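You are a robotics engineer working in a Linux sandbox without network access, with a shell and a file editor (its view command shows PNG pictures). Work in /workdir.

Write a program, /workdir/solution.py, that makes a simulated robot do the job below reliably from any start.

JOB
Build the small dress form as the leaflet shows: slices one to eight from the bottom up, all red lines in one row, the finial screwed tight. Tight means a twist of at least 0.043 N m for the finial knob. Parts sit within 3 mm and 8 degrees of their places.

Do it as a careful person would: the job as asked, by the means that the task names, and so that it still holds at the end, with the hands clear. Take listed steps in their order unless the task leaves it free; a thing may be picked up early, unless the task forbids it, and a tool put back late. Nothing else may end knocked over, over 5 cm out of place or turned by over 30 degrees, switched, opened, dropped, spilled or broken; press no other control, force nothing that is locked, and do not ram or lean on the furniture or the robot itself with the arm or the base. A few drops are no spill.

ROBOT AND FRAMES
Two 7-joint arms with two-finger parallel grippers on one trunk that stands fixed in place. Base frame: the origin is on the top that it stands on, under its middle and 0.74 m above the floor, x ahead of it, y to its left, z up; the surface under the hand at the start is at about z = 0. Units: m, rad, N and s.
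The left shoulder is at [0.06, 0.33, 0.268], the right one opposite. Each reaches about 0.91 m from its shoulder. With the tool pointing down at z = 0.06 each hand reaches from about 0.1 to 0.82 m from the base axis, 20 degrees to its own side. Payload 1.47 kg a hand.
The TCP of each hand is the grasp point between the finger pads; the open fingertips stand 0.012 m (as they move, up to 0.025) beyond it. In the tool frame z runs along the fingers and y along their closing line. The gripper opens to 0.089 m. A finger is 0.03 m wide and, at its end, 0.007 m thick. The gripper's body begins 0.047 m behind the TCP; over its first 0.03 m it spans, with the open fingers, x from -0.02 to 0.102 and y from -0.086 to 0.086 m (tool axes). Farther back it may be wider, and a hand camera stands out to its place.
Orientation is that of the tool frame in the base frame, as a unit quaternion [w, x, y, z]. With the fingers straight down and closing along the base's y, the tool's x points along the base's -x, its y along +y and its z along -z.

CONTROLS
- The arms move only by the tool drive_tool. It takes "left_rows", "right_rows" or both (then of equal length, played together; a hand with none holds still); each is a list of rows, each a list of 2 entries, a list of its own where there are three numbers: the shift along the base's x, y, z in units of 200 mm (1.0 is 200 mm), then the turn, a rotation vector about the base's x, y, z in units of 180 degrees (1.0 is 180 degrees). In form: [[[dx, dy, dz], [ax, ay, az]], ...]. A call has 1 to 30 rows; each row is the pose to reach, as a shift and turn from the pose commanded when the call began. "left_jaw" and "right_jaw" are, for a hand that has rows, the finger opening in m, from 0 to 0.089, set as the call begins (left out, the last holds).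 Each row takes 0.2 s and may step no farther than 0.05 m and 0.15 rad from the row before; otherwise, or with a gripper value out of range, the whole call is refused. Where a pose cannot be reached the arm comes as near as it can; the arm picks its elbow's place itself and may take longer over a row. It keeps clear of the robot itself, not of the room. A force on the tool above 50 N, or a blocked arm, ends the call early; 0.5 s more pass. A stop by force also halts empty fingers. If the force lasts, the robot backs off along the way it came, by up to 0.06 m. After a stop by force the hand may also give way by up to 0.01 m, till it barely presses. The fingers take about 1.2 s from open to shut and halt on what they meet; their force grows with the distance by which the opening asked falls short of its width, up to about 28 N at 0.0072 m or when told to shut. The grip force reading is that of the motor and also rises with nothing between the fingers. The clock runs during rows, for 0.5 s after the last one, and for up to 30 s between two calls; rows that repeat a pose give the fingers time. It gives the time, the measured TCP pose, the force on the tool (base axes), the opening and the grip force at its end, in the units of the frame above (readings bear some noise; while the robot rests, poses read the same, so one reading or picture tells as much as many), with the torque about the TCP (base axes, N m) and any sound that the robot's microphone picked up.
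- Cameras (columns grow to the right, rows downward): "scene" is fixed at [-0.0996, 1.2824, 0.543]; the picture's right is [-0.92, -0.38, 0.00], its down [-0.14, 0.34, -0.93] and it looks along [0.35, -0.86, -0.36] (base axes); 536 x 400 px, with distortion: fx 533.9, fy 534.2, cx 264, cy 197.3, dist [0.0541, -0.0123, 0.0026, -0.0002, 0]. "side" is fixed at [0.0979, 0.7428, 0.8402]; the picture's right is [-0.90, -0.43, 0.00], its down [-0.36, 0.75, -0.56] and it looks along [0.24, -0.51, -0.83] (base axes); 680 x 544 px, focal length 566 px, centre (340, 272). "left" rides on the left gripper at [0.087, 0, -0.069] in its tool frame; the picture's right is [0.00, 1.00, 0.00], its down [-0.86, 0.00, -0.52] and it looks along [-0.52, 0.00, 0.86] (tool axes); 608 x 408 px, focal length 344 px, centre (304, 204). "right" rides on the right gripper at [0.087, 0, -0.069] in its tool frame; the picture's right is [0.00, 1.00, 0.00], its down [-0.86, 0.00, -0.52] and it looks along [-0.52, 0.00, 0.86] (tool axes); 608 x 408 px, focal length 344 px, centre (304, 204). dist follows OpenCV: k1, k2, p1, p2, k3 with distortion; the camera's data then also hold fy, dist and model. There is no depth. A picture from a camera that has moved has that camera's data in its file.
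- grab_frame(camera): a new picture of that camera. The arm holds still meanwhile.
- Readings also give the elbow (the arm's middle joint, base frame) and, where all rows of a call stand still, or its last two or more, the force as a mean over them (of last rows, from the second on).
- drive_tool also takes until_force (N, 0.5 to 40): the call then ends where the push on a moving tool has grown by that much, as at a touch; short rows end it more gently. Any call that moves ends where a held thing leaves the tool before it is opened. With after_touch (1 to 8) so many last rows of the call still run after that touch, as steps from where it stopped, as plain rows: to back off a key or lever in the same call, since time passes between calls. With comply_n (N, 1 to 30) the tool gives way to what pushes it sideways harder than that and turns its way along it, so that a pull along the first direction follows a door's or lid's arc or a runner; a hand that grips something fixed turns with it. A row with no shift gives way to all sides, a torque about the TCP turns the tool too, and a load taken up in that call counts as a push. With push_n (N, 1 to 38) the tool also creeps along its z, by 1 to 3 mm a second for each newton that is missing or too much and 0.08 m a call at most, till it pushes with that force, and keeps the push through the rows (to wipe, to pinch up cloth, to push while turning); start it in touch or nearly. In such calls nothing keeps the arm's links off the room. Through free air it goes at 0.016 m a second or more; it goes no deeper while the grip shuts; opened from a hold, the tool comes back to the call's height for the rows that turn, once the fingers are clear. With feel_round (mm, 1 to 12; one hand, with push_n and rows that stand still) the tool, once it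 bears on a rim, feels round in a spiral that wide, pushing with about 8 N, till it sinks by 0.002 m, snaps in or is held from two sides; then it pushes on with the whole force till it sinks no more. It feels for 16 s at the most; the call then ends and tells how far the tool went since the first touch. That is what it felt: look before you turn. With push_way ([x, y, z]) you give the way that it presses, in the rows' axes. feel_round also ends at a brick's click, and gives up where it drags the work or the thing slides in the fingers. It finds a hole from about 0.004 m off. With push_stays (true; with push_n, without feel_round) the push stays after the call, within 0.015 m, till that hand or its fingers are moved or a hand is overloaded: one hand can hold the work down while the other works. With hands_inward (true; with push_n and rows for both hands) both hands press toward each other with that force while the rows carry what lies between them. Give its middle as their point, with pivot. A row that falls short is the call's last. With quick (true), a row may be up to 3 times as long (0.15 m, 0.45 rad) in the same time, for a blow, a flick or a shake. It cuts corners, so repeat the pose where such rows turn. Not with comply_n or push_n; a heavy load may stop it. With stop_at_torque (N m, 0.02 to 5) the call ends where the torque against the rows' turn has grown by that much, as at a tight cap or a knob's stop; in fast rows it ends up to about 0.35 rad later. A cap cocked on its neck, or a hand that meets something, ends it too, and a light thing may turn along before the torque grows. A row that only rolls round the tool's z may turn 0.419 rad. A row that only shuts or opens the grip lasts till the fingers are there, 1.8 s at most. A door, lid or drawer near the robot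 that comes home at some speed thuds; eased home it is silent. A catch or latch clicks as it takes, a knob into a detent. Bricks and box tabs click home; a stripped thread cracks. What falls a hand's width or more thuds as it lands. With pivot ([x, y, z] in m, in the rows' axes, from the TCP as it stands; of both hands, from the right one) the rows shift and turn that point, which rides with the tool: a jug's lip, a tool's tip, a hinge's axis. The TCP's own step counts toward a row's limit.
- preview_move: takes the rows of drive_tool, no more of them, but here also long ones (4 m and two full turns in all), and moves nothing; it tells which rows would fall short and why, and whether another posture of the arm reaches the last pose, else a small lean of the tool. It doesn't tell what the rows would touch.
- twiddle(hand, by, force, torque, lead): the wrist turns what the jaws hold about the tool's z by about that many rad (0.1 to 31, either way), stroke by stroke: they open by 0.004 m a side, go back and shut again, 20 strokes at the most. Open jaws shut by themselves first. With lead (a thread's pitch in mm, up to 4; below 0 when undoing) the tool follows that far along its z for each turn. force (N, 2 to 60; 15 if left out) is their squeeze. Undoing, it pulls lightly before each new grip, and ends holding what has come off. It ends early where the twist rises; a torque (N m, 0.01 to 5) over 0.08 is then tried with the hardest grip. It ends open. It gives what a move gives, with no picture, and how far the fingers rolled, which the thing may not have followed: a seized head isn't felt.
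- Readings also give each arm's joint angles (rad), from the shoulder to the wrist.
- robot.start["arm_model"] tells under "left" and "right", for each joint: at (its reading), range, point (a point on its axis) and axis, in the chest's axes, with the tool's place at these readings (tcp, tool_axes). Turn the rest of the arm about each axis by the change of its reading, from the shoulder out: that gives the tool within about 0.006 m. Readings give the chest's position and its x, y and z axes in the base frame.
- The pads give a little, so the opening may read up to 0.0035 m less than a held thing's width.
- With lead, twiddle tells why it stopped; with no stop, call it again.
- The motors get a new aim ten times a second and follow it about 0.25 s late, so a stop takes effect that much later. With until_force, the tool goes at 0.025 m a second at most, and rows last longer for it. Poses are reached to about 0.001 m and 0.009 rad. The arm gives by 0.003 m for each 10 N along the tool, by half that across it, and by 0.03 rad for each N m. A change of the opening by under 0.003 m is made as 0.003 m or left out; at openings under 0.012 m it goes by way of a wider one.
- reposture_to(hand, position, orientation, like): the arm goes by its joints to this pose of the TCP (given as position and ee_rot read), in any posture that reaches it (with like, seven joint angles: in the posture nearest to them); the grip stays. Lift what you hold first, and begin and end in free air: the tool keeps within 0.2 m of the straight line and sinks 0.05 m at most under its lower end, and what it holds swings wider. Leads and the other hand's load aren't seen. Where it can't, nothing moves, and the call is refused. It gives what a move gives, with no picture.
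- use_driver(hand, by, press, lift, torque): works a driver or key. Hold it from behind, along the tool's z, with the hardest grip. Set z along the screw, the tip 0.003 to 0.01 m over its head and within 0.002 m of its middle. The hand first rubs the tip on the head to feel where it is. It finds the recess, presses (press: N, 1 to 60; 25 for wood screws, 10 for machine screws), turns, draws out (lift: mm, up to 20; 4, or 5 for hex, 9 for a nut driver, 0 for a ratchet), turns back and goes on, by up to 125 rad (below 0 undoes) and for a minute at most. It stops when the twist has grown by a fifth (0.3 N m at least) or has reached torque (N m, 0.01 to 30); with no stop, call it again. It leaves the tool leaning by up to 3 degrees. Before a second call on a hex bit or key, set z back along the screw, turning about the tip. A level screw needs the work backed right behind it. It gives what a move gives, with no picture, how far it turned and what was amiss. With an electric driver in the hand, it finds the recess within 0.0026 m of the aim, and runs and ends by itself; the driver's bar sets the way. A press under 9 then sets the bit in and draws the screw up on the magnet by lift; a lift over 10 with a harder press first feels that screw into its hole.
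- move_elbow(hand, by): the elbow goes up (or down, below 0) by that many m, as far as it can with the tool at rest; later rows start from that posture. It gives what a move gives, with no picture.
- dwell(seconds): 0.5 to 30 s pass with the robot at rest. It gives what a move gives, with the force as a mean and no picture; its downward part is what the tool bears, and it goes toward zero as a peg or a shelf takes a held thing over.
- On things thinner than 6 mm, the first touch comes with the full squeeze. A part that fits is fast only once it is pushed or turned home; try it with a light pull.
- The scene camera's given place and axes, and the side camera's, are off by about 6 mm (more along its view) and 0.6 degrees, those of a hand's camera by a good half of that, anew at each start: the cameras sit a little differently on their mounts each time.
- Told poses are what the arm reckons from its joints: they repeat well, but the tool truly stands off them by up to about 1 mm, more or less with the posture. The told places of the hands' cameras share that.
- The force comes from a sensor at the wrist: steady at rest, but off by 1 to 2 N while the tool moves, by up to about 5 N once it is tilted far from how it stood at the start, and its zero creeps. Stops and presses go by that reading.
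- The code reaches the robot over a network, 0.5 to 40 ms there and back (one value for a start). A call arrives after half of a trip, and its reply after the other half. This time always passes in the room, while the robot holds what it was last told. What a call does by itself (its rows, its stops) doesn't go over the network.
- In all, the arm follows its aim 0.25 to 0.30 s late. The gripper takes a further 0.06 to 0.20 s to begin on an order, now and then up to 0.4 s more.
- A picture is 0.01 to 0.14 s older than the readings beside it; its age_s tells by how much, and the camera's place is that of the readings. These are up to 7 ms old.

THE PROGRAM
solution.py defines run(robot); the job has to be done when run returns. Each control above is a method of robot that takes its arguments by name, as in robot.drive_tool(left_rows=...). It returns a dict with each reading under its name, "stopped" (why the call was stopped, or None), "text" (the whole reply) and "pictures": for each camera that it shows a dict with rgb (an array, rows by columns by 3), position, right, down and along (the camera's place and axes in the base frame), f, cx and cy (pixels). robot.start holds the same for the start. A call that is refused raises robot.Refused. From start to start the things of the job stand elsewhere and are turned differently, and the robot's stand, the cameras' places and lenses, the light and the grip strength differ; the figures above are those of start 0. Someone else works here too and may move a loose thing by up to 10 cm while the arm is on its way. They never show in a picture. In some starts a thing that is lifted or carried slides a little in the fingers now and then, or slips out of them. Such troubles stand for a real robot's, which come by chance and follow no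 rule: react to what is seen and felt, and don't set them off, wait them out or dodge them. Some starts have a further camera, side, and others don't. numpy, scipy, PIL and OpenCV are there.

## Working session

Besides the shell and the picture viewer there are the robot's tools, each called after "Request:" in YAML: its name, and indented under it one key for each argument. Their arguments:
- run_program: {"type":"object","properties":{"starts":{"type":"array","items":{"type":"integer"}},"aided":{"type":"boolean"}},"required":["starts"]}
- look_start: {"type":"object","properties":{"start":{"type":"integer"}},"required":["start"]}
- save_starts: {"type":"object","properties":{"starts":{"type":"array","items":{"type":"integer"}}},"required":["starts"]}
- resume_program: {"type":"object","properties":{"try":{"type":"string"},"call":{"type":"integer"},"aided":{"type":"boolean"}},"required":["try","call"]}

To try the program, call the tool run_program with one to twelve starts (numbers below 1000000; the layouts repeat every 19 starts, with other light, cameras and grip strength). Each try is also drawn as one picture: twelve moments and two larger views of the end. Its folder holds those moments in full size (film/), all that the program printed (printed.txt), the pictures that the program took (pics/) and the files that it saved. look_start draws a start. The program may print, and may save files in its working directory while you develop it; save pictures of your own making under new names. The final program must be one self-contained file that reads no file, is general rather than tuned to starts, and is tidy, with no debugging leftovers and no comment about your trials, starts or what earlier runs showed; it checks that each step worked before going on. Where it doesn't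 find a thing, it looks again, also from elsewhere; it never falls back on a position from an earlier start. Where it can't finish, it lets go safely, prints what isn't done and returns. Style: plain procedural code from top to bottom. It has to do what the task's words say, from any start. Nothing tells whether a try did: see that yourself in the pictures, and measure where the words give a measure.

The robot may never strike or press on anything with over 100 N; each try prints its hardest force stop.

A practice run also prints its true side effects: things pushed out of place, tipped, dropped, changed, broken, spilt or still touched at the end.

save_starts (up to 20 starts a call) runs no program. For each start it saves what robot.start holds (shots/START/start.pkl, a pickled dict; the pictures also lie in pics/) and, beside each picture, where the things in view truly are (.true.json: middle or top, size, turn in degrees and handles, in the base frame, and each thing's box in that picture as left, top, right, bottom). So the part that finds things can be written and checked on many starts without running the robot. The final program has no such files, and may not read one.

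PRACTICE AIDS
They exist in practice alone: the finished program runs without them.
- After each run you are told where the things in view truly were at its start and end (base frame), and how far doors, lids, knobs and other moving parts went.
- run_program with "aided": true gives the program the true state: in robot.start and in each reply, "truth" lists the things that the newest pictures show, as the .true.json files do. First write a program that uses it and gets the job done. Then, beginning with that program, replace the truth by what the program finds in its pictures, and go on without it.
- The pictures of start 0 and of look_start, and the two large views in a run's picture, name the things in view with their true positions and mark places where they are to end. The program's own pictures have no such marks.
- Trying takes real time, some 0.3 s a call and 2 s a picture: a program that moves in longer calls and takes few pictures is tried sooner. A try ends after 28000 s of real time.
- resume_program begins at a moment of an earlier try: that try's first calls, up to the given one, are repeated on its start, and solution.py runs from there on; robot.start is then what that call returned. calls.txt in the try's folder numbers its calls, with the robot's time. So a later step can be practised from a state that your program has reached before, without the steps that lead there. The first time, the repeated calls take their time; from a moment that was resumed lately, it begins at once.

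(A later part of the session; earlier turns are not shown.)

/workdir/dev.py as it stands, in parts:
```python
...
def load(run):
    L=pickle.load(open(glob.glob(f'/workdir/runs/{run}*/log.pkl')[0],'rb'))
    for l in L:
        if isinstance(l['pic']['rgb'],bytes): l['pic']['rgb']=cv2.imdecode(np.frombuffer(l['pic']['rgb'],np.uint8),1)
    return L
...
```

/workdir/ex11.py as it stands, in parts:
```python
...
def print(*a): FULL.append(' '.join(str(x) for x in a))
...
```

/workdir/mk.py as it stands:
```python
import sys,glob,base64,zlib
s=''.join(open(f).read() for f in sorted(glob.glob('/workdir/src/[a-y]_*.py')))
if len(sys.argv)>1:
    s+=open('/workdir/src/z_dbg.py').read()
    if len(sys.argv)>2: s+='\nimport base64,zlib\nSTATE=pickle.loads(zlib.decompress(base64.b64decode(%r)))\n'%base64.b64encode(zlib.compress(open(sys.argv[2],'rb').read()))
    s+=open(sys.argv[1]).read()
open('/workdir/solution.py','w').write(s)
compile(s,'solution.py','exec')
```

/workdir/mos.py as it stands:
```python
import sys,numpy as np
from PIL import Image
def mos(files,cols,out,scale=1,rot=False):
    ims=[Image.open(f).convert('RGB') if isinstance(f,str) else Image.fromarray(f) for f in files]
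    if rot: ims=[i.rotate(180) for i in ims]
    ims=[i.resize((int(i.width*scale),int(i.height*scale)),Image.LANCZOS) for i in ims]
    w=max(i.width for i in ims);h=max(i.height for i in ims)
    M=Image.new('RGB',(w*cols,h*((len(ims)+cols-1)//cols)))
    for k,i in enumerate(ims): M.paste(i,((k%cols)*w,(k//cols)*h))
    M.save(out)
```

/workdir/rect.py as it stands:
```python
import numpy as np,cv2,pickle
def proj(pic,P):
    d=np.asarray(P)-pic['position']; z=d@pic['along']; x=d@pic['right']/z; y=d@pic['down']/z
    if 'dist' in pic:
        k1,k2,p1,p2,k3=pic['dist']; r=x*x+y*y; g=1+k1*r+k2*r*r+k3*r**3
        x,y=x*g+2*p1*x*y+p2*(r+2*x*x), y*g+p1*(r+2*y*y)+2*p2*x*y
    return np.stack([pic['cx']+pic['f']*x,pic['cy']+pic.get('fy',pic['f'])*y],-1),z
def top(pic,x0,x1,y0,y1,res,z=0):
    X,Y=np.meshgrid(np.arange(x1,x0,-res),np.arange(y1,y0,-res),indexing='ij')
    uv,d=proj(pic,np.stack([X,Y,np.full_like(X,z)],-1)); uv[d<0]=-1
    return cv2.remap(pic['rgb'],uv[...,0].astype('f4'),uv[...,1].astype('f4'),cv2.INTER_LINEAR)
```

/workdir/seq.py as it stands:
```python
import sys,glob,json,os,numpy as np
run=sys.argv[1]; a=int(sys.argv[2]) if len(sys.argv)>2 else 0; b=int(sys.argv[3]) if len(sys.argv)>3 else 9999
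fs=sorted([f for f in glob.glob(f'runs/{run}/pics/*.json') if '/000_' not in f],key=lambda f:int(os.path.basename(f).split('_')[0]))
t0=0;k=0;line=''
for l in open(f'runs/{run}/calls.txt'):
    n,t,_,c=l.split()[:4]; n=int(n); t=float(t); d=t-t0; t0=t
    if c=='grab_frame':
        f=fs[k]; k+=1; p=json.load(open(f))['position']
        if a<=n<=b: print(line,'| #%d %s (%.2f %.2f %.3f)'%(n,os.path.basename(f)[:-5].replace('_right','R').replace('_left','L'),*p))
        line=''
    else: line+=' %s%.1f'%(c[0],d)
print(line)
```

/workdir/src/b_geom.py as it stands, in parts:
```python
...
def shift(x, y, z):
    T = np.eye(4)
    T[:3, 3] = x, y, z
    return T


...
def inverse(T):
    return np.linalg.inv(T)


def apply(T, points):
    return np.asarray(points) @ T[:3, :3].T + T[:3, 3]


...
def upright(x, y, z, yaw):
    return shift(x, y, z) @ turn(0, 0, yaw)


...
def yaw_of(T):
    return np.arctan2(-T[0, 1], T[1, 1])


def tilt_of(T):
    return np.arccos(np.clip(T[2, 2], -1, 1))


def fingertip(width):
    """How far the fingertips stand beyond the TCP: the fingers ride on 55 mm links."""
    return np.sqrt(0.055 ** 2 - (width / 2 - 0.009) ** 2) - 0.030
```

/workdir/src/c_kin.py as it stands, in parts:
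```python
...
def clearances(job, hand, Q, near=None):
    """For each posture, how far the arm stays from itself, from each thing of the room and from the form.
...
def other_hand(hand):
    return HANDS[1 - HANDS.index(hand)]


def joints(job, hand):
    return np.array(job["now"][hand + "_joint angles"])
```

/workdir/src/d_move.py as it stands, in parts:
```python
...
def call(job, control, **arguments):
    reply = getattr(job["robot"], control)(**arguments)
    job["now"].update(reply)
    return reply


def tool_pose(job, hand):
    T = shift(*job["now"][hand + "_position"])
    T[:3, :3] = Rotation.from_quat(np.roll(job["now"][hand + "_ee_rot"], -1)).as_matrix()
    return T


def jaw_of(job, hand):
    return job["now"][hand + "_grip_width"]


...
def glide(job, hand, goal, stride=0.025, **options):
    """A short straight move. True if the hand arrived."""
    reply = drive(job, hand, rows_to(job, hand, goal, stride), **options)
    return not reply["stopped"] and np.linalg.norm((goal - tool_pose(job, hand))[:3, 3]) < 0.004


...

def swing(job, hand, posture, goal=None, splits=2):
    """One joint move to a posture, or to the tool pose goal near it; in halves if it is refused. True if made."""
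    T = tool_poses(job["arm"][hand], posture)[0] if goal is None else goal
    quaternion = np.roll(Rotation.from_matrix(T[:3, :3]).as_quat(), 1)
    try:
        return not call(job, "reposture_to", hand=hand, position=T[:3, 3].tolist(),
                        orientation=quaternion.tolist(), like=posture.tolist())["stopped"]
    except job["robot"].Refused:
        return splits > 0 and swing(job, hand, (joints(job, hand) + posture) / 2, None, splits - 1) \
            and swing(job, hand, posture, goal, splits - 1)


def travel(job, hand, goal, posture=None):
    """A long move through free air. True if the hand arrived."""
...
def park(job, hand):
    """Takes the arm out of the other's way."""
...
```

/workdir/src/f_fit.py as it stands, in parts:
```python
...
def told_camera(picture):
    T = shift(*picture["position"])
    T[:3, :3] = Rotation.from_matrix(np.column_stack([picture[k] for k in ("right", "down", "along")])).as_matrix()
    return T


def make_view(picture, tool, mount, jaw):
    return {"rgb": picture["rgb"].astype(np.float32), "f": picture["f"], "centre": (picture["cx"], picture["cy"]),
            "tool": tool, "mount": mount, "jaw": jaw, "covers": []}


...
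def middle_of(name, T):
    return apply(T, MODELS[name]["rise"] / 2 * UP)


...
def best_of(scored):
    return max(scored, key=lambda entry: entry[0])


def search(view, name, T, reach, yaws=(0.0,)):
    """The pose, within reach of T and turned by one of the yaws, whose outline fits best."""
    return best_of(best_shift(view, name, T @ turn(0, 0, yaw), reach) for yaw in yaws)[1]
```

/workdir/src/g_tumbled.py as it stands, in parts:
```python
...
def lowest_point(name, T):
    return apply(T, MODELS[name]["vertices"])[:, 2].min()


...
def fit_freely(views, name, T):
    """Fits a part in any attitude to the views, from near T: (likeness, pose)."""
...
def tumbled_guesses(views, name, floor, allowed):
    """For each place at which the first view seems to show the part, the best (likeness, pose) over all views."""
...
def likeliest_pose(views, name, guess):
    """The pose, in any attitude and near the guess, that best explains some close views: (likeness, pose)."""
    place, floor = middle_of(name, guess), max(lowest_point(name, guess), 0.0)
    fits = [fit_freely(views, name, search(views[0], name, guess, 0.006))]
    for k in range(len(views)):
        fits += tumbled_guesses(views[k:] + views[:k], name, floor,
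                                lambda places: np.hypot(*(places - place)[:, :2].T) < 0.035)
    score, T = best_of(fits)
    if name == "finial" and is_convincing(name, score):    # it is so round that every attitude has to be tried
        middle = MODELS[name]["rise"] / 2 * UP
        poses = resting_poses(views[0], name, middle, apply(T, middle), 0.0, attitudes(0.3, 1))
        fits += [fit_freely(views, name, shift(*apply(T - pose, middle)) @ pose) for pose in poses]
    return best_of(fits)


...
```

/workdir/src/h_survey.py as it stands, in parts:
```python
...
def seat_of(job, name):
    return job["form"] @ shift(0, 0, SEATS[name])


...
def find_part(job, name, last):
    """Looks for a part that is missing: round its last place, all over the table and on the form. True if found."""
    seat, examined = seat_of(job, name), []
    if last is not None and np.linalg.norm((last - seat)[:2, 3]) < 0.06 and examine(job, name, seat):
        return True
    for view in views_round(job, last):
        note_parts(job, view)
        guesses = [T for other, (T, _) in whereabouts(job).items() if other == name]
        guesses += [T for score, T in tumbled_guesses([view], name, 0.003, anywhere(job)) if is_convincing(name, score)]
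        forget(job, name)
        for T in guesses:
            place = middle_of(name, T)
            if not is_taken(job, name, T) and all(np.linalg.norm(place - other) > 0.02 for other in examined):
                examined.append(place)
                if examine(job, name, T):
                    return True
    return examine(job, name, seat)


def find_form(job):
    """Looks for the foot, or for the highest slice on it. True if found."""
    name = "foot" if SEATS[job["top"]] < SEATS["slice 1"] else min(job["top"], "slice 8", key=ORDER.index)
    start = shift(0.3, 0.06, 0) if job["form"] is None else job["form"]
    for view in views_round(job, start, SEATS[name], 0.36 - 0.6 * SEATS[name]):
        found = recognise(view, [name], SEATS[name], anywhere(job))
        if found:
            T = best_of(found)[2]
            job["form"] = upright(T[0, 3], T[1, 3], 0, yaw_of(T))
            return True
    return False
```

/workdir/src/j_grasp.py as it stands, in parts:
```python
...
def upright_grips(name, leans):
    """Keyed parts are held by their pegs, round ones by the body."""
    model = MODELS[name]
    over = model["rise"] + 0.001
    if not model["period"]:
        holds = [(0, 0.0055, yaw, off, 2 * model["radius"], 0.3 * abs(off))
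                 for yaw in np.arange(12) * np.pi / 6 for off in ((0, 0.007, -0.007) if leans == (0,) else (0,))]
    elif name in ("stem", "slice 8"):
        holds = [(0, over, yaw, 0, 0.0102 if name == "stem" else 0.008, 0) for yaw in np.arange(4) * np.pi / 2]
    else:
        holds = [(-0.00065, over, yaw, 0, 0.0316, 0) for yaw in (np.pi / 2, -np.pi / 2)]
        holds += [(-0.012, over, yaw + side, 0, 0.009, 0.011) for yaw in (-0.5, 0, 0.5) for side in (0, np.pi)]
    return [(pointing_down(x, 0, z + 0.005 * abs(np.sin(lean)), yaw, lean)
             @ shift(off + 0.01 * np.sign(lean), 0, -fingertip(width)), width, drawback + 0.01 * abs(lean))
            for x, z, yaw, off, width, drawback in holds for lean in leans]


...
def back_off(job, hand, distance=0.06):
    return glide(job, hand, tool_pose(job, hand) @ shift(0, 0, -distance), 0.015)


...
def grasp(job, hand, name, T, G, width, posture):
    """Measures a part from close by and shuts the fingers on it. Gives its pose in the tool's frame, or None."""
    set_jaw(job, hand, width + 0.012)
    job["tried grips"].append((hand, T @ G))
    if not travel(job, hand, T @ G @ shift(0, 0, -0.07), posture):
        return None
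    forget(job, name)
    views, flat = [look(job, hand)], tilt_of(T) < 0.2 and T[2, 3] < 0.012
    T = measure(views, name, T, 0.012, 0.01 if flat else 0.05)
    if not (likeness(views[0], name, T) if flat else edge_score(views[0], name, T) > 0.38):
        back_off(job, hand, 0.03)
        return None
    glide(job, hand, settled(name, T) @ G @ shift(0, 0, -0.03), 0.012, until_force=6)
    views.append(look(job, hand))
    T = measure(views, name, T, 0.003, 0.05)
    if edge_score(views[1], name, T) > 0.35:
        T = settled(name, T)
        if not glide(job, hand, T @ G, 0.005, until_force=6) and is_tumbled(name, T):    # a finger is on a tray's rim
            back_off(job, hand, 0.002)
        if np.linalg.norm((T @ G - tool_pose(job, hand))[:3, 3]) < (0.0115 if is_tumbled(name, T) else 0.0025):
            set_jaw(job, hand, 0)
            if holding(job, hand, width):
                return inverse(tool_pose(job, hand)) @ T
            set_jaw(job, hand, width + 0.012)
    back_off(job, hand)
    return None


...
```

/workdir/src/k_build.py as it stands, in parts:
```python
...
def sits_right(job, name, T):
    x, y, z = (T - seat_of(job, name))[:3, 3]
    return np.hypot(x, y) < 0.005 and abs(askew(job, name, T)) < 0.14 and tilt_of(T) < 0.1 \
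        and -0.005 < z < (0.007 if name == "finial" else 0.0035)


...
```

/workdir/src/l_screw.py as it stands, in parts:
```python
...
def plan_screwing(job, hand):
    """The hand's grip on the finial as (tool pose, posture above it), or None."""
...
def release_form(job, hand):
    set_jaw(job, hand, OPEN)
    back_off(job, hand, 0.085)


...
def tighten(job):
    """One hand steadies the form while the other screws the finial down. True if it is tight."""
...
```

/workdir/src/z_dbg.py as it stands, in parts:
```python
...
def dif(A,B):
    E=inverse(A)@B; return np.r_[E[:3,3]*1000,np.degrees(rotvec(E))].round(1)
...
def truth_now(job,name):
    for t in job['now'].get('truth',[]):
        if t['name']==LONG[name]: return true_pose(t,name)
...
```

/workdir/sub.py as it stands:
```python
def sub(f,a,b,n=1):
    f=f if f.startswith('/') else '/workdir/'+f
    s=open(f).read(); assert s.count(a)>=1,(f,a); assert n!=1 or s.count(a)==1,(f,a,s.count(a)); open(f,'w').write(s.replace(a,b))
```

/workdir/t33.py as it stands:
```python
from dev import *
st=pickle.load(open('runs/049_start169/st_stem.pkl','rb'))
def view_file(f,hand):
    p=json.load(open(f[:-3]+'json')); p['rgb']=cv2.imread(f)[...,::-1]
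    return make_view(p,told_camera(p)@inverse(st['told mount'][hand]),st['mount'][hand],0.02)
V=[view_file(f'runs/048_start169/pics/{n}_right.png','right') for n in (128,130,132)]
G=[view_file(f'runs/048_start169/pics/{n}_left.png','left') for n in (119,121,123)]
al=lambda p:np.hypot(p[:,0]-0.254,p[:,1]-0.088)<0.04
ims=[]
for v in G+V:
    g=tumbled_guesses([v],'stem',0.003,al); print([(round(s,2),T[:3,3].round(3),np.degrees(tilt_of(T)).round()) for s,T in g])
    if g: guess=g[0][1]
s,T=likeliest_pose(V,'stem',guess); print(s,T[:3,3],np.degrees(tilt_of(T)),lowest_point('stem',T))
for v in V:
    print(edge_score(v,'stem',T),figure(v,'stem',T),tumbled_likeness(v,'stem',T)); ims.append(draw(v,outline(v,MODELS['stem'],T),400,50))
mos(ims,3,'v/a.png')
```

Request:
resume_program:
  try: "048_start164"
  call: 173

```text
start 164: the program ran to its end; ended at 247 s after 21 calls; force stops 0; side effects: none; picture: runs/057_start164/film.png
truly, at the start (base frame, m): dress form foot middle [0.351, 0.104, 0.015], turned -163.0 degrees; turned stem middle [0.138, -0.04, 0.018], turned -145.0 degrees; oval plate middle [0.272, 0.273, 0.016], turned -90.0 degrees; thigh slice middle [0.282, -0.101, 0.019], turned -74.0 degrees; hip slice middle [0.445, 0.397, 0.019], turned -97.0 degrees; high hip slice middle [0.444, -0.177, 0.019], turned -81.0 degrees; waist slice middle [0.361, 0.249, 0.019], turned -25.0 degrees; midriff slice middle [0.354, -0.209, 0.019], turned -152.0 degrees; bust slice middle [0.266, 0.398, 0.019], turned -99.0 degrees; chest slice middle [0.438, -0.053, 0.019], turned -88.0 degrees; shoulder slice middle [0.356, 0.397, 0.019], turned -82.0 degrees; neck block middle [0.442, 0.307, 0.018], turned -44.0 degrees; finial knob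 middle [0.436, -0.264, 0.011], turned 54.0 degrees; dress form leaflet middle [0.616, 0.085, 0.133], turned -87.0 degrees; slice tray middle [0.357, 0.335, 0.005], turned -90.0 degrees; stem tray middle [0.357, -0.115, 0.005], turned -90.0 degrees
truly, at the end (base frame, m): dress form foot middle [0.351, 0.104, 0.015], turned -163.0 degrees; turned stem middle [0.351, 0.105, 0.036], turned -163.0 degrees; oval plate middle [0.351, 0.103, 0.056], turned -163.0 degrees; thigh slice middle [0.351, 0.103, 0.071], turned -162.0 degrees; hip slice middle [0.352, 0.103, 0.089], turned -162.0 degrees; high hip slice middle [0.446, -0.176, 0.019], turned -81.0 degrees; waist slice middle [0.361, 0.249, 0.019], turned -25.0 degrees; midriff slice middle [0.354, -0.209, 0.019], turned -152.0 degrees; bust slice middle [0.266, 0.398, 0.019], turned -99.0 degrees; chest slice middle [0.438, -0.053, 0.019], turned -88.0 degrees; shoulder slice middle [0.356, 0.397, 0.019], turned -82.0 degrees; neck block middle [0.442, 0.307, 0.018], turned -44.0 degrees; finial knob middle [0.436, -0.264, 0.011], turned 54.0 degrees; stem tray middle [0.357, -0.115, 0.005], turned -90.0 degrees; yellow t-shirt middle [0.341, 0.657, 0.032], its own corners (two of the hem, then the upper outer ends) [[0.337, 0.736, 0.001], [0.345, 0.664, 0.001], [0.243, 0.608, 0.001], [0.418, 0.712, 0.001]], the middle of its top edge [0.318, 0.573, 0.005], 20% lying open; dress form leaflet middle [0.616, 0.085, 0.133], turned -87.0 degrees
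[0.4434, -0.176, 0.0487] 0.0432 [-0.1, 0.2, -0.5]
0.0005 0.049 [0.4, 0.4, -0.4] -> [0.4436, -0.1764, 0.0499] [0.2, 0.2, 0.1] [0.21, 0.23, 0.16] 0.0316 None
0.0 0.0486 [0.3, 0.3, -0.5] -> [0.4441, -0.1759, 0.0498] [0.7, 0.1, 1.4] [0.3, 0.07, 0.77] 0.0316 None
0.0005 0.0488 [0.3, 0.1, -0.2] -> [0.444, -0.1761, 0.0496] [-0.4, -0.2, 2.3] [-0.14, -0.06, 1.29] 0.0316 None
0.0 0.0487 [0.2, 0.1, -0.7] -> [0.4442, -0.1758, 0.0497] [0.5, 0.3, 1.5] [0.3, 0.12, 0.72] 0.0316 None
-0.0005 0.0488 [0.3, 0.0, -0.4] -> [0.4436, -0.1757, 0.0497] [-0.5, -0.2, 3.7] [-0.22, -0.13, 2.28] 0.0316 None
0.001 0.0496 [0.0, 0.0, -0.2] -> [0.4437, -0.1755, 0.0498] [0.4, 0.2, 0.7] [0.3, 0.03, 0.18] 0.0316 None
-0.001 0.0486 [0.0, 0.5, 1.6] -> [0.4446, -0.1756, 0.0496] [0.1, 0.4, 4.2] [0.01, 0.38, 3.77] 0.0316 None
```

```bash
cd /workdir && cat > t38.py <<'E'
from dev import *
import collections
R=collections.defaultdict(list)
for f in sorted(glob.glob('runs/04[37]_start*/log.pkl')):
    L=pickle.load(open(f,'rb')); done=set()
    for l in L:
        if l['tag'].startswith('set_on') and l.get('fits'):
            name,T=l['fits'][0]
            if name in done or name not in l['tag']: continue
            done.add(name)
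            tool=told_camera(l['pic'])@inverse(l['told']); w=l['read'][l['cam']+'_grip_width']
            top=apply(inverse(tool)@T,[0,0,MODELS[name]['rise']])[2]
            R[(name if name not in SLICES[:7] else 'slice', 'wide' if w>0.02 else 'narrow')].append((top-fingertip(w))*1000)
for k,v in R.items(): print(k,len(v),np.percentile(v,[0,10,25,50,75,90,100]).round(1))
E
OMP_NUM_THREADS=1 python3 t38.py
```

```text
('stem', 'narrow') 24 [0.3 0.5 0.9 1.1 1.5 1.6 2. ]
('plate', 'wide') 23 [0.2 0.4 0.5 0.7 1.1 1.5 2.3]
('slice', 'wide') 159 [0.1 0.4 0.7 1.1 1.4 1.6 2.2]
('slice', 'narrow') 9 [0.5 0.6 0.7 0.9 1.2 1.6 2.3]
('slice 8', 'narrow') 24 [0.1 0.4 0.7 1.  1.2 1.6 2.1]
('neck block', 'wide') 24 [-12.  -11.  -10.5 -10.2 -10.   -9.7  -9.6]
('finial', 'wide') 24 [-17.5 -16.3 -15.6 -15.1 -14.8 -14.6 -14.3]
('plate', 'narrow') 1 [0.4 0.4 0.4 0.4 0.4 0.4 0.4]
```

```bash
cd /workdir && python3 - <<'E'
from sub import sub
sub('src/j_grasp.py','''            back_off(job, hand, 0.002)
        if np.linalg''','''            back_off(job, hand, 0.002)
        elif (T @ G - tool_pose(job, hand))[2, 3] > 0.0005:    # too low: the fingertips reach out as they shut
            glide(job, hand, T @ G)
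        if np.linalg''')
sub('src/j_grasp.py','over = model["rise"] + 0.001\n','over = model["rise"] + 0.0012\n')
E
sed -n 140,175p src/e_parts.py; time OMP_NUM_THREADS=1 python3 t33.py
```

```text
MODELS = {
    "foot": solid([turned([(0, 55.3), (5.9, 55.3), (8.8, 52.3), (18, 12)], count=72), square_peg(18, 27.5, 5.1)],
                  18, 2 * np.pi, [(-52, 9.2), (-24, 13.2), (-17, 16.4)], 2.8, mark=red_line((-24, 13.2), (-48, 9.8))),
    "stem": solid([turned([(0, 14), (13, 14), (18.3, 9)]), turned([(18.3, 9), (25.6, 13), (27.6, 13.1)]),
                   square_peg(28, 34.6, 5.1)], 28, np.pi / 2, faces=(None, hole(5.5))),
    "plate": solid([np.array([oval(z, *SECTIONS[0]) for z in (0, 12)]), *round_pegs(12)], 12, 2 * np.pi,
                   [(-25.3, 0), (-25.3, 12.3), (-11, 12.3)], 2.1, square_peg(0, 1, 5.6)[:1],
                   mark=red_line((-12, 12.3), (-22, 12.3)),
                   faces=(dots((-12, 12), [(1.5, 3, 11, 15), (1, 2, 10, 14)], 12, 6.6, -DARK), hole(5.5))),
    **{name: slice_model(k) for k, name in enumerate(SLICES)},
    "neck block": solid([turned([(0, 12.8), (14.9, 12.6)]), turned([(16, 2.8), (23.5, 2.6)], count=16)], 16, 0,
                        mark=STUD, faces=(STUD, hole(4.5))),
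    "finial": solid([turned([(0, 8.9), (4, 9.7), (8, 10.5), (12, 10.9), (15, 10.5), (18, 9.1), (20, 5.2), (21, 2)])],
                    21, 0, holes=turned([(0, 3.0)], count=16), faces=(None, hole(3.0))),
    "torso": solid([slice_body(k) + [0, 0, 57.5 + 18 * k] for k in range(2, 8)], 202, 2 * np.pi)}
SEATS = dict(zip(ORDER, np.cumsum([0] + [MODELS[name]["rise"] for name in ORDER])))
[(np.float64(1.25), array([0.236, 0.08 , 0.013]), np.float64(94.0))]
[(np.float64(0.95), array([0.27 , 0.085, 0.031]), np.float64(152.0)), (np.float64(0.91), array([0.263, 0.091, 0.014]), np.float64(73.0))]
[(np.float64(1.01), array([0.273, 0.088, 0.027]), np.float64(92.0)), (np.float64(0.98), array([0.268, 0.085, 0.03 ]), np.float64(143.0))]
[(np.float64(0.96), array([0.253, 0.08 , 0.032]), np.float64(148.0))]
[(np.float64(0.98), array([0.272, 0.091, 0.022]), np.float64(94.0))]
[(np.float64(1.09), array([0.269, 0.1  , 0.028]), np.float64(99.0))]
0.8953547107718292 [0.24297689 0.08160664 0.02174832] 93.01538969056257 0.0071094447700014475
0.23839863 0.663216177178623 0.901614803625347
0.34413746 0.49256729610285255 0.836704756096215
0.32597998 0.6217645947477801 0.9477445725939257
real	0m8.484s
user	0m8.414s
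sys	0m0.064s
```

View /workdir/v/a.png

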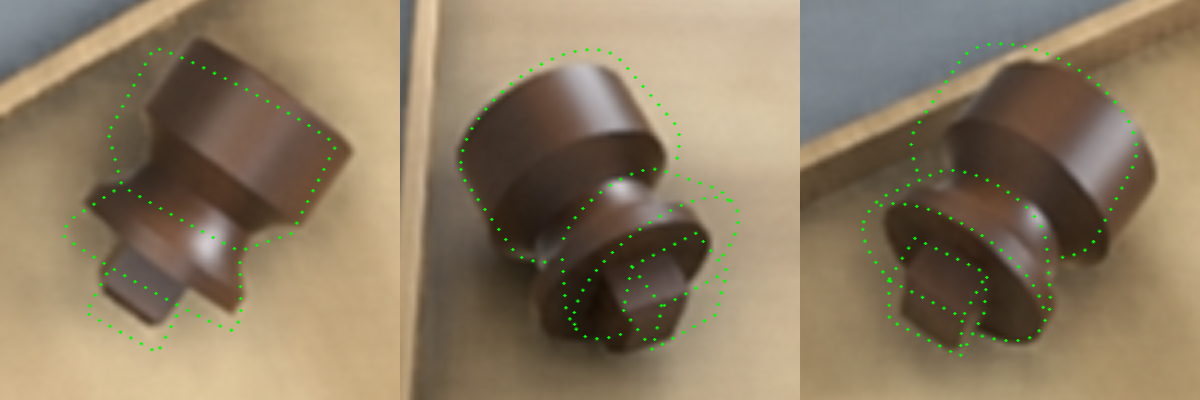

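```bash
cd /workdir && cat > t39.py <<'E'
exec(open('t33.py').read().split("ims=[]")[0])
GS=[g for v in G+V for s,g in tumbled_guesses([v],'stem',0.003,al)]
for g in GS:
    t=time.time(); s,T=likeliest_pose(V,'stem',g); print('guess',g[:3,3].round(3),'%.0f low %.4f'%(np.degrees(tilt_of(g)),lowest_point('stem',g)),'-> %.2f'%s,T[:3,3].round(3),'%.0f low %.4f'%(np.degrees(tilt_of(T)),lowest_point('stem',T)),'%.1fs'%(time.time()-t))
for fl in (0,0.003,0.006):
  for k in range(3):
    print(fl,k,[(round(s,2),T[:3,3].round(3),np.degrees(tilt_of(T)).round()) for s,T in tumbled_guesses(V[k:]+V[:k],'stem',fl,al)])
E
OMP_NUM_THREADS=1 python3 t39.py
```

```text
guess [0.236 0.08  0.013] 94 low -0.0021 -> 1.19 [0.238 0.082 0.015] 94 low -0.0005 4.0s
guess [0.27  0.085 0.031] 152 low -0.0026 -> 1.17 [0.238 0.082 0.015] 94 low -0.0005 4.0s
guess [0.263 0.091 0.014] 73 low 0.0011 -> 1.19 [0.238 0.082 0.015] 94 low -0.0004 4.0s
guess [0.273 0.088 0.027] 92 low 0.0125 -> 0.76 [0.27  0.096 0.025] 92 low 0.0106 4.4s
guess [0.268 0.085 0.03 ] 143 low -0.0008 -> 1.17 [0.238 0.082 0.015] 94 low -0.0005 4.1s
guess [0.253 0.08  0.032] 148 low -0.0009 -> 1.17 [0.238 0.082 0.015] 94 low -0.0005 4.2s
guess [0.272 0.091 0.022] 94 low 0.0069 -> 1.18 [0.239 0.082 0.016] 94 low 0.0006 4.3s
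guess [0.269 0.1   0.028] 99 low 0.0107 -> 0.90 [0.243 0.082 0.022] 93 low 0.0071 4.5s
0 0 [(np.float64(1.17), array([0.238, 0.082, 0.015]), np.float64(94.0))]
0 1 [(np.float64(0.89), array([0.255, 0.08 , 0.033]), np.float64(150.0))]
0 2 [(np.float64(1.11), array([0.239, 0.082, 0.014]), np.float64(84.0))]
0.003 0 [(np.float64(1.19), array([0.238, 0.082, 0.015]), np.float64(94.0))]
0.003 1 [(np.float64(0.86), array([0.266, 0.094, 0.019]), np.float64(98.0))]
0.003 2 [(np.float64(1.18), array([0.238, 0.082, 0.015]), np.float64(94.0))]
0.006 0 [(np.float64(1.19), array([0.238, 0.082, 0.015]), np.float64(94.0))]
0.006 1 [(np.float64(0.85), array([0.272, 0.09 , 0.022]), np.float64(90.0))]
0.006 2 [(np.float64(0.82), array([0.271, 0.089, 0.02 ]), np.float64(82.0))]
```

```bash
cd /workdir && python3 - <<'E'
from sub import sub
sub('src/g_tumbled.py','''    place, floor = middle_of(name, guess), max(lowest_point(name, guess), 0.0)
    fits = [fit_freely(views, name, search(views[0], name, guess, 0.006))]
    for k in range(len(views)):
''','''    place, height = middle_of(name, guess), max(lowest_point(name, guess), 0.0)
    fits = [fit_freely(views, name, search(views[0], name, guess, 0.006))]
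    floors = [height, 0.002] if height > 0.004 else [height]    # a guess from one view may float
    for k, floor in product(range(len(views)), floors):
''')
sub('src/h_survey.py','''and all(np.linalg.norm(place - other) > 0.02 for other in examined):''','''and sum(np.linalg.norm(place - other) < 0.02 for other in examined) < 2:''')
E
OMP_NUM_THREADS=1 python3 t39.py | head -8; awk 'length>120' src/[a-y]*.py; cat runs/049_start169/full.txt | grep -n -E "lost|left the tool|find_part|examine|plan_grip|close_views" | tail -30; ls runs/049_start169/pics | tail -30 | tr '\n' ' '
```

```text
guess [0.236 0.08  0.013] 94 low -0.0021 -> 1.19 [0.238 0.082 0.015] 94 low -0.0005 4.2s
guess [0.27  0.085 0.031] 152 low -0.0026 -> 1.17 [0.238 0.082 0.015] 94 low -0.0005 4.3s
guess [0.263 0.091 0.014] 73 low 0.0011 -> 1.19 [0.238 0.082 0.015] 94 low -0.0004 4.3s
guess [0.273 0.088 0.027] 92 low 0.0125 -> 1.19 [0.238 0.082 0.015] 94 low -0.0004 9.3s
guess [0.268 0.085 0.03 ] 143 low -0.0008 -> 1.17 [0.238 0.082 0.015] 94 low -0.0005 4.6s
guess [0.253 0.08  0.032] 148 low -0.0009 -> 1.17 [0.238 0.082 0.015] 94 low -0.0005 4.6s
guess [0.272 0.091 0.022] 94 low 0.0069 -> 1.19 [0.238 0.082 0.015] 94 low -0.0004 9.3s
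guess [0.269 0.1   0.028] 99 low 0.0107 -> 1.19 [0.238 0.082 0.015] 94 low -0.0004 9.4s
62:#68 t85 plan_grip stem -> (right,([0.000 0.000 0.054 y-90 t180],0.0102,.),True)
88:#89 t108 plan_grip plate -> (left,([-0.001 -0.002 0.041 y-90 t163],0.0316,.),False)
103:#105 t130 plan_grip plate -> (left,([-0.001 0.000 0.038 y-90 t180],0.0316,.),True)
126:#126 t158 plan_grip slice 1 -> (right,([-0.001 0.000 0.044 y-90 t180],0.0316,.),True)
148:#150 t188 plan_grip slice 2 -> (left,([-0.001 0.000 0.044 y-90 t180],0.0316,.),True)
170:#173 t216 plan_grip slice 3 -> (right,([-0.001 -0.000 0.044 y90 t180],0.0316,.),True)
192:#194 t240 plan_grip slice 4 -> (left,([-0.001 0.000 0.044 y-90 t180],0.0316,.),True)
215:#218 t269 plan_grip slice 5 -> (right,([-0.001 -0.000 0.044 y90 t180],0.0316,.),True)
241:#241 t295 plan_grip slice 6 -> (left,([-0.001 -0.002 0.047 y-90 t163],0.0316,.),False)
256:#258 t319 plan_grip slice 6 -> (left,([-0.001 0.000 0.044 y-90 t180],0.0316,.),True)
278:#282 t348 plan_grip slice 7 -> (right,([-0.001 0.000 0.044 y-90 t180],0.0316,.),True)
300:#305 t382 plan_grip slice 8 -> (left,([0.000 0.000 0.044 y-90 t180],0.0080,.),True)
307:   ! 315 t396 reposture_to heard: thud|stopped (left hand): the held thing left the tool; the commanded pose is now the measured one
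310:The left hand has lost hold of: slice 8
315:#324 t404 close_views  -> ()
316:#324 t404 examine slice 8 -> False
408:#446 t647 close_views  -> ()
409:#446 t647 examine slice 8 -> False
439:#513 t787 close_views  -> ()
440:#513 t787 examine slice 8 -> False
441:#513 t787 find_part slice 8 -> False
526_left.json 526_left.png 528_left.json 528_left.png 531_left.json 531_left.png 534_left.json 534_left.png 537_left.json 537_left.png 540_left.json 540_left.png 543_left.json 543_left.png 546_left.json 546_left.png 548_left.json 548_left.png 551_left.json 551_left.png 555_left.json 555_left.png 558_left.json 558_left.png 561_left.json 561_left.png 564_left.json 564_left.png 566_left.json 566_left.png 
```

```bash
cd /workdir && python3 - <<'E'
from sub import sub
sub('src/d_move.py','''def swing(job, hand, posture, goal=None, splits=2):''','''def narrow_room(job, hand):
    """The arm has met something: takes the leaflet, the shelf and the wall behind to be as near as that shows."""
    while job["room"]["leaflet"] > 0.41 and clearances(job, hand, joints(job, hand)).min() > 0:
        job["room"]["leaflet"] -= 0.005


def swing(job, hand, posture, goal=None, splits=2):''')
sub('src/d_move.py','''        return not call(job, "reposture_to", hand=hand, position=T[:3, 3].tolist(),
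                        orientation=quaternion.tolist(), like=posture.tolist())["stopped"]
    except job["robot"].Refused:
        return splits > 0 and swing(job, hand, (joints(job, hand) + posture) / 2, None, splits - 1) \\
            and swing(job, hand, posture, goal, splits - 1)
''','''        stopped = call(job, "reposture_to", hand=hand, position=T[:3, 3].tolist(),
                       orientation=quaternion.tolist(), like=posture.tolist())["stopped"]
    except job["robot"].Refused:
        return splits > 0 and swing(job, hand, (joints(job, hand) + posture) / 2, None, splits - 1) \\
            and swing(job, hand, posture, goal, splits - 1)
    if stopped and "blocked" in stopped:
        narrow_room(job, hand)
    return not stopped
''')
E
cat ex19.py; grep -n -A28 "#41[0-9] .*add_part" runs/049_start174/full.txt | cut -c1-170 | head -50; grep -E "^4(1[5-9]|2[0-5]) " runs/049_start174/calls.txt
```

```text
def truths(job,tag):
    call(job,'grab_frame',camera='scene'); o=[]
    F=truth_now(job,'foot'); F=job['form'] if F is None else F
    for n in ORDER[1:]:
        T=truth_now(job,n)
        if T is not None: d=dif(F@shift(0,0,SEATS[n]),T); o.append('%s(%.1f,%.1f,%.0f)'%(n[:2]+n[-1],d[0],d[1],d[5] if n in LINED else d[2]))
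    print(tag,' '.join(o))
_mf=measure_finial
def measure_finial(job,view):
    T=_mf(job,view); print('meas',None if T is None else dif(seat_of(job,'finial'),T)); truths(job,'  true'); return T
def run(robot):
    job={'robot':robot,'now':dict(robot.start),'chance':np.random.default_rng(0),'shut':dict.fromkeys(HANDS,False),'tried grips':[],'tried ways':[],**STATE,'sightings':[],'top':'finial'}
    holder=max(HANDS,key=lambda h:jaw_of(job,h)); hand=other_hand(holder); width=2*MODELS['finial']['radius']
    set_jaw(job, hand, 0)
    glide(job, hand, tool_pose(job, hand) @ turn(0, 0, -0.1))
    set_jaw(job, hand, width + 0.012)
    back_off(job, hand)
    truths(job,'held'); F=truth_now(job,'foot')
    if F is not None: print('form error',dif(F,job['form']))
    print(centre_form(job,holder))
    park(job,hand); release_form(job,holder); park(job,holder); truths(job,'end')
415 526.4 s drive_tool
416 528.2 s drive_tool
417 528.2 s grab_frame
418 531.4 s drive_tool
419 532.6 s drive_tool
420 533.9 s drive_tool
421 533.9 s grab_frame
422 536.6 s reposture_to
423 538.9 s drive_tool
424 540.8 s reposture_to
425 542.9 s reposture_to
```

```bash
cd /workdir && cat > ex20.py <<'E'

_nr=narrow_room
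def narrow_room(job,hand):
    _nr(job,hand); print('narrowed to',job['room'])
def screw_down(job,hand):
    plan=plan_screwing(job,hand)
    return plan is not None and travel(job,hand,shift(0,0,0.06)@plan[0],plan[1])
def centre_form(job,holder): return True
def run(robot):
    job={'robot':robot,'now':dict(robot.start),'chance':np.random.default_rng(0),'shut':dict.fromkeys(HANDS,False),'tried grips':[],'tried ways':[],**STATE,'sightings':[],'top':'finial'}
    job['lens']={h:make_view(call(job,'grab_frame',camera=h)['pictures'][h],None,None,0) for h in HANDS}
    print(job['room'])
    print(tighten(job))
    for h in HANDS: print(park(job,h))
E
python3 mk.py ex20.py runs/049_start174/st_finial.pkl
```

```text
(no output)
```

Request:
resume_program:
  try: "049_start174"
  call: 421

```text
start 174: the program ran to its end; ended at 573 s after 22 calls; force stops 0; side effects: none; picture: runs/058_start174/film.png
truly, at the start (base frame, m): dress form foot middle [0.245, 0.164, 0.015], turned 15.0 degrees; turned stem middle [0.095, 0.008, 0.018], turned -89.0 degrees; oval plate middle [0.222, 0.323, 0.016], turned -90.0 degrees; thigh slice middle [0.25, -0.014, 0.019], turned 83.0 degrees; hip slice middle [0.395, 0.447, 0.019], turned -97.0 degrees; high hip slice middle [0.397, -0.145, 0.019], turned -87.0 degrees; waist slice middle [0.306, 0.323, 0.019], turned -93.0 degrees; midriff slice middle [0.32, -0.111, 0.019], turned 83.0 degrees; bust slice middle [0.101, 0.454, 0.013], turned 160.0 degrees; chest slice middle [0.404, -0.021, 0.019], turned -94.0 degrees; shoulder slice middle [0.306, 0.447, 0.019], turned -82.0 degrees; neck block middle [0.417, 0.311, 0.018], turned -157.0 degrees; finial knob middle [0.257, -0.106, 0.017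], turned 176.0 degrees; stem tray middle [0.316, -0.074, 0.005], turned -96.0 degrees; slice tray middle [0.307, 0.385, 0.005], turned -90.0 degrees; dress form leaflet middle [0.578, 0.165, 0.133], turned -90.0 degrees
truly, at the end (base frame, m): dress form foot middle [0.245, 0.164, 0.015], turned 15.0 degrees; turned stem middle [0.245, 0.164, 0.036], turned -77.0 degrees; oval plate middle [0.245, 0.165, 0.056], turned 14.0 degrees; thigh slice middle [0.245, 0.165, 0.071], turned 15.0 degrees; hip slice middle [0.245, 0.165, 0.089], turned 15.0 degrees; high hip slice middle [0.245, 0.164, 0.107], turned 15.0 degrees; waist slice middle [0.246, 0.162, 0.124], turned 16.0 degrees; midriff slice middle [0.246, 0.16, 0.142], turned 16.0 degrees; bust slice middle [0.246, 0.159, 0.16], turned 16.0 degrees; chest slice middle [0.246, 0.159, 0.178], turned 16.0 degrees; shoulder slice middle [0.245, 0.163, 0.196], turned 16.0 degrees; neck block middle [0.245, 0.164, 0.213], turned 106.0 degrees; finial knob middle [0.245, 0.164, 0.234], turned 160.0 degrees; yellow t-shirt middle [0.291, 0.707, 0.032], its own corners (two of the hem, then the upper outer ends) [[0.287, 0.786, 0.001], [0.295, 0.714, 0.001], [0.193, 0.658, 0.001], [0.368, 0.762, 0.001]], the middle of its top edge [0.268, 0.623, 0.005], 20% lying open; stem tray middle [0.316, -0.074, 0.005], turned -96.0 degrees; slice tray middle [0.307, 0.385, 0.005], turned -90.0 degrees
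{'leaflet': np.float64(0.566), 'middle': np.float64(0.15938767981367485)}
   ! 407 t540 reposture_to the left wrist leant on something, up to 44 N|stops so far: 1|stopped (left hand): the arm was blocked; the commanded pose is now the measured one
narrowed to {'leaflet': np.float64(0.4909999999999999), 'middle': np.float64(0.15938767981367485)}
   ! 408 t542 reposture_to the left wrist leant on something, up to 7 N
True
True
True
```

```bash
cd /workdir && python3 seq.py 048_start174 395 999 | cut -c1-220; cat runs/048_start174/printed.txt; tail -25 runs/049_start174/full.txt | cut -c1-150; for r in runs/04[37]_start*; do echo $r $(grep "   finial" $r/full.txt | sed -E 's/ +finial//; s/ +/ /g' | awk '{gsub(/[\[\]]/,""); printf "(%s,%s) ",$1,$2}'); done
```

```text
 d2.0 r3.2 r1.2 | #397 442L (0.50 0.31 0.174)
 d2.1 | #399 444L (0.49 0.31 0.135)
 d1.7 d1.4 d1.6 r2.1 r1.2 | #405 450L (0.26 0.11 0.352)
 d1.2 d1.0 | #408 453L (0.27 0.08 0.316)
 d0.8 d0.7 d2.8 d0.8 d1.0 d2.3 d0.8 d0.9 d2.5 d0.8 d1.0 d2.4 d0.8 d0.9 d3.4 d0.8 d1.2 d1.1 d1.4 | #428 474L (0.24 0.08 0.360)
 r2.3 d2.6 r1.8 | #432 478R (0.26 -0.02 0.172)
 d2.1 | #434 481R (0.26 -0.02 0.137)
 d2.0 d1.3 d1.4 r1.8 r1.9 | #440 487R (0.26 0.22 0.368)
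 d1.2 d1.8 | #443 490R (0.27 0.25 0.330)
 d0.8 d0.7 d3.2 d1.1 d1.4 | #449 496R (0.27 0.25 0.383)
 r2.6 d2.4 r1.9 r2.1 r2.1 | #455 502L (0.19 0.06 0.454)
 r1.3 | #457 505L (0.23 0.15 0.443)
 r2.4 d2.9 r2.7 | #461 509R (0.29 0.01 0.063)
 d4.0 d1.9 d2.0 r3.5 | #466 514L (0.30 0.22 0.375)
 d3.0 t19.8 d5.6 t36.3 d5.3 t19.6 d5.5 t37.5 d5.4 t19.8 d5.6 t37.1 d5.4 t14.3 d1.3 d0.8 d1.2 d1.3 d1.2 | #486 538L (0.29 0.24 0.376)
 d2.0 d0.9 d1.0 | #490 542L (0.29 0.24 0.376)
 d1.8 d1.0 d1.5 | #494 546L (0.29 0.24 0.376)
 d2.0 d0.9 d1.2 | #498 550L (0.29 0.24 0.376)
 r3.5 d1.0 d1.7 | #502 555R (0.30 0.01 0.063)
 r2.7
The left hand has lost hold of: plate
The dress form is built and its finial is tight.
   ! 460 t784 drive_tool hardest press of base, trunk or arm so far: 52 N
#460 t784 screw_down left -> True
   ! 461 t786 drive_tool hardest press of base, trunk or arm so far: 52 N
   finial [-0.3  1.  -0.1  0.   0.  -4.5]
   ! 463 t788 drive_tool hardest press of base, trunk or arm so far: 52 N
   ! 464 t788 drive_tool hardest press of base, trunk or arm so far: 52 N
   ! 465 t790 drive_tool hardest press of base, trunk or arm so far: 52 N
   finial [ 0.2  0.4 -0.5  0.   0.  -2.3]
   ! 467 t792 drive_tool hardest press of base, trunk or arm so far: 52 N
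   ! 468 t792 drive_tool hardest press of base, trunk or arm so far: 52 N
   ! 469 t794 drive_tool hardest press of base, trunk or arm so far: 52 N
   finial [ 0.1  0.3  0.1  0.   0.  -1. ]
#470 t794 centre_form right -> True
   ! 471 t798 reposture_to hardest press of base, trunk or arm so far: 52 N
#471 t798 travel left -> True
#471 t798 park left -> True
   ! 472 t798 drive_tool hardest press of base, trunk or arm so far: 52 N
   ! 473 t800 drive_tool hardest press of base, trunk or arm so far: 52 N
#474 t800 measure_torso right -> [0.245 0.164 0.001 y16 t0]
#474 t800 tighten  -> True
#474 t800 park left -> True
   ! 475 t803 reposture_to hardest press of base, trunk or arm so far: 52 N
#475 t803 travel right -> True
#475 t803 park right -> True
The dress form is built and its finial is tight.
runs/043_start139
runs/043_start140
runs/043_start141
runs/043_start142
runs/043_start143
runs/043_start144
runs/043_start145
runs/043_start146
runs/043_start147
runs/043_start148
runs/043_start149
runs/043_start150
runs/047_start151 (-0.9,1.7) (-1.5,2.) (-0.6,0.4)
runs/047_start152 (0.6,-1.4) (0.,0.1)
runs/047_start153 (-0.1,-0.2) (-0.,0.7)
runs/047_start154 (-1.7,0.4) (-2.4,0.6) (-2.3,0.) (-1.7,-0.5) (-1.8,-0.5)
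runs/047_start155 (-0.6,0.4) (-1.7,-0.8) (-0.6,-0.4)
runs/047_start156 (0.5,-0.1) (0.6,1.3) (0.4,0.7)
runs/047_start157 (-1.6,0.6) (-0.7,1.2) (-0.9,1.1) (-1.,0.9) (-1.1,0.4)
runs/047_start158 (0.1,0.1) (1.6,1.8) (1.3,1.3) (0.8,0.9) (0.5,0.2)
runs/047_start159 (0.2,-0.) (-1.3,-0.5) (-0.5,-0.2)
runs/047_start160 (0.5,-1.6) (-0.,-0.3)
runs/047_start161 (-0.9,0.8) (-0.,1.6) (-0.2,1.3) (-0.1,0.7)
runs/047_start162 (0.4,-0.5) (0.5,0.9) (0.3,0.4)
```

```bash
cd /workdir && grep -E "^(47[6-9]|48[0-9]) " runs/048_start174/calls.txt | tr '\n' ';'; cat > ex21.py <<'E'

def truths(job,tag):
    call(job,'grab_frame',camera='scene'); o=[]
    F=truth_now(job,'foot'); F=job['form'] if F is None else F
    for n in ORDER[1:]:
        T=truth_now(job,n)
        if T is not None: d=dif(F@shift(0,0,SEATS[n]),T); o.append('%s(%.1f,%.1f,%.0f)'%(n[:2]+n[-1],d[0],d[1],d[5] if n in LINED else d[2]))
    print(tag,' '.join(o))
_mf=measure_finial
def measure_finial(job,view):
    T=_mf(job,view); print('meas',None if T is None else dif(seat_of(job,'finial'),T)); truths(job,'  true')
    print('  tool',(apply(inverse(job['form']),tool_pose(job,HOLDER)[:3,3])*1000).round(1), job['now'][HOLDER+'_wrist_force'])
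    return T
def run(robot):
    global HOLDER
    job={'robot':robot,'now':dict(robot.start),'chance':np.random.default_rng(0),'shut':dict.fromkeys(HANDS,False),'tried grips':[],'tried ways':[],**STATE,'sightings':[],'top':'finial'}
    job['room']['leaflet']=0.473
    HOLDER=holder=max(HANDS,key=lambda h:jaw_of(job,h)); hand=other_hand(holder); width=2*MODELS['finial']['radius']
    truths(job,'held'); F=truth_now(job,'foot')
    if F is not None: print('form error',dif(F,job['form']))
    print('tool axes in form',(inverse(job['form'])@tool_pose(job,holder))[:3,:3].round(2).T.tolist(),jaw_of(job,holder))
    print(centre_form(job,holder))
    park(job,hand); release_form(job,holder); park(job,holder); truths(job,'end')
E
python3 mk.py ex21.py runs/049_start174/st_finial.pkl
```

```text
476 784.4 s twiddle;477 790.0 s drive_tool;478 827.1 s twiddle;479 832.5 s drive_tool;480 846.8 s twiddle;481 848.1 s drive_tool;482 848.9 s drive_tool;483 850.1 s drive_tool;484 851.4 s drive_tool;485 852.6 s drive_tool;486 852.6 s grab_frame;487 854.6 s drive_tool;488 855.5 s drive_tool;489 856.5 s drive_tool;
```

Request:
resume_program:
  try: "048_start174"
  call: 484
  aided: true

```text
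start 174: the program ran to its end; ended at 865 s after 14 calls; force stops 0; side effects: none; picture: runs/059_start174/film.png
truly, at the start (base frame, m): dress form foot middle [0.245, 0.164, 0.015], turned 15.0 degrees; turned stem middle [0.095, 0.008, 0.018], turned -89.0 degrees; oval plate middle [0.222, 0.323, 0.016], turned -90.0 degrees; thigh slice middle [0.25, -0.014, 0.019], turned 83.0 degrees; hip slice middle [0.395, 0.447, 0.019], turned -97.0 degrees; high hip slice middle [0.397, -0.145, 0.019], turned -87.0 degrees; waist slice middle [0.306, 0.323, 0.019], turned -93.0 degrees; midriff slice middle [0.32, -0.111, 0.019], turned 83.0 degrees; bust slice middle [0.101, 0.454, 0.013], turned 160.0 degrees; chest slice middle [0.404, -0.021, 0.019], turned -94.0 degrees; shoulder slice middle [0.306, 0.447, 0.019], turned -82.0 degrees; neck block middle [0.417, 0.311, 0.018], turned -157.0 degrees; finial knob middle [0.257, -0.106, 0.017], turned 176.0 degrees; stem tray middle [0.316, -0.074, 0.005], turned -96.0 degrees; slice tray middle [0.307, 0.385, 0.005], turned -90.0 degrees; dress form leaflet middle [0.578, 0.165, 0.133], turned -90.0 degrees
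truly, at the end (base frame, m): dress form foot middle [0.245, 0.164, 0.015], turned 15.0 degrees; turned stem middle [0.245, 0.164, 0.036], turned -75.0 degrees; oval plate middle [0.245, 0.165, 0.056], turned 15.0 degrees; thigh slice middle [0.245, 0.166, 0.071], turned 15.0 degrees; hip slice middle [0.245, 0.166, 0.089], turned 15.0 degrees; high hip slice middle [0.245, 0.165, 0.107], turned 15.0 degrees; waist slice middle [0.245, 0.163, 0.124], turned 15.0 degrees; midriff slice middle [0.245, 0.16, 0.142], turned 16.0 degrees; bust slice middle [0.246, 0.158, 0.16], turned 17.0 degrees; chest slice middle [0.245, 0.159, 0.178], turned 15.0 degrees; shoulder slice middle [0.244, 0.162, 0.196], turned 14.0 degrees; neck block middle [0.244, 0.163, 0.213], turned 105.0 degrees; finial knob middle [0.244, 0.163, 0.228], turned 162.0 degrees; yellow t-shirt middle [0.291, 0.707, 0.032], its own corners (two of the hem, then the upper outer ends) [[0.287, 0.786, 0.001], [0.295, 0.714, 0.001], [0.193, 0.658, 0.001], [0.368, 0.762, 0.001]], the middle of its top edge [0.268, 0.623, 0.005], 20% lying open; stem tray middle [0.316, -0.074, 0.005], turned -96.0 degrees; slice tray middle [0.307, 0.385, 0.005], turned -90.0 degrees
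held stm(0.0,0.0,0) ple(0.3,-0.0,0) sl1(0.5,0.1,0) sl2(0.5,0.2,0) sl3(0.3,-0.4,0) sl4(-0.3,-0.5,0) sl5(-1.0,-0.8,0) sl6(-0.6,-1.3,0) sl7(-1.5,-1.6,-1) sl8(-1.5,-1.1,-3) nek(-1.2,-0.7,0) fil(-1.2,-0.7,0)
form error [-0.4 -0.9  0.   0.   0.  -0.2]
tool axes in form [[0.0, 0.0, -1.0], [-1.0, -0.03, 0.0], [-0.03, 1.0, 0.0]] 0.0736
meas [-0.1  0.6  0.8  0.  -0.  -3.6]
  true stm(0.0,0.0,0) ple(0.3,-0.0,0) sl1(0.5,0.1,0) sl2(0.5,0.2,0) sl3(0.3,-0.4,0) sl4(-0.3,-0.5,0) sl5(-1.0,-0.8,0) sl6(-0.6,-1.3,0) sl7(-1.5,-1.6,-1) sl8(-0.5,-1.3,-3) nek(-0.3,-1.0,-1) fil(-0.3,-1.0,-1)
  tool [ -0.5  -7.5 150.1] [2.4, -1.6, -0.2]
meas [-0.   0.8  1.   0.  -0.  -2.1]
  true stm(0.0,0.0,0) ple(0.3,-0.0,0) sl1(0.5,0.1,0) sl2(0.5,0.2,0) sl3(0.3,-0.4,0) sl4(-0.3,-0.5,0) sl5(-1.1,-0.8,1) sl6(-0.8,-1.3,2) sl7(-1.3,-0.7,0) sl8(-1.5,-1.1,-1) nek(-1.2,-0.7,-1) fil(-1.2,-0.7,-1)
  tool [ -0.2  -7.8 149.9] [2.3, -1.6, -0.6]
True
end stm(0.0,0.0,0) ple(0.3,-0.0,0) sl1(0.5,0.1,0) sl2(0.5,0.2,0) sl3(0.3,-0.4,0) sl4(-0.3,-0.5,0) sl5(-1.1,-0.8,1) sl6(-0.8,-1.3,2) sl7(-1.3,-0.7,0) sl8(-1.5,-1.1,-1) nek(-1.2,-0.7,-1) fil(-1.2,-0.7,-1)
```

```bash
cd /workdir && python3 - <<'E'
from sub import sub
sub('src/h_survey.py','''            T = best_of(found)[2]
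            job["form"] = upright(T[0, 3], T[1, 3], 0, yaw_of(T))
            return True
''','''            T = best_of(found)[2]
            if name == "foot" or not sits_right(job, name, T):    # else the form stands where it was measured
                job["form"] = upright(T[0, 3], T[1, 3], 0, yaw_of(T))
            return True
''')
E
grep -n "def sits_right" -A5 src/k_build.py; python3 mk.py ex11.py
```

```text
117:def sits_right(job, name, T):
118-    x, y, z = (T - seat_of(job, name))[:3, 3]
119-    return np.hypot(x, y) < 0.005 and abs(askew(job, name, T)) < 0.14 and tilt_of(T) < 0.1 \
120-        and -0.005 < z < (0.007 if name == "finial" else 0.0035)
121-
122-
```

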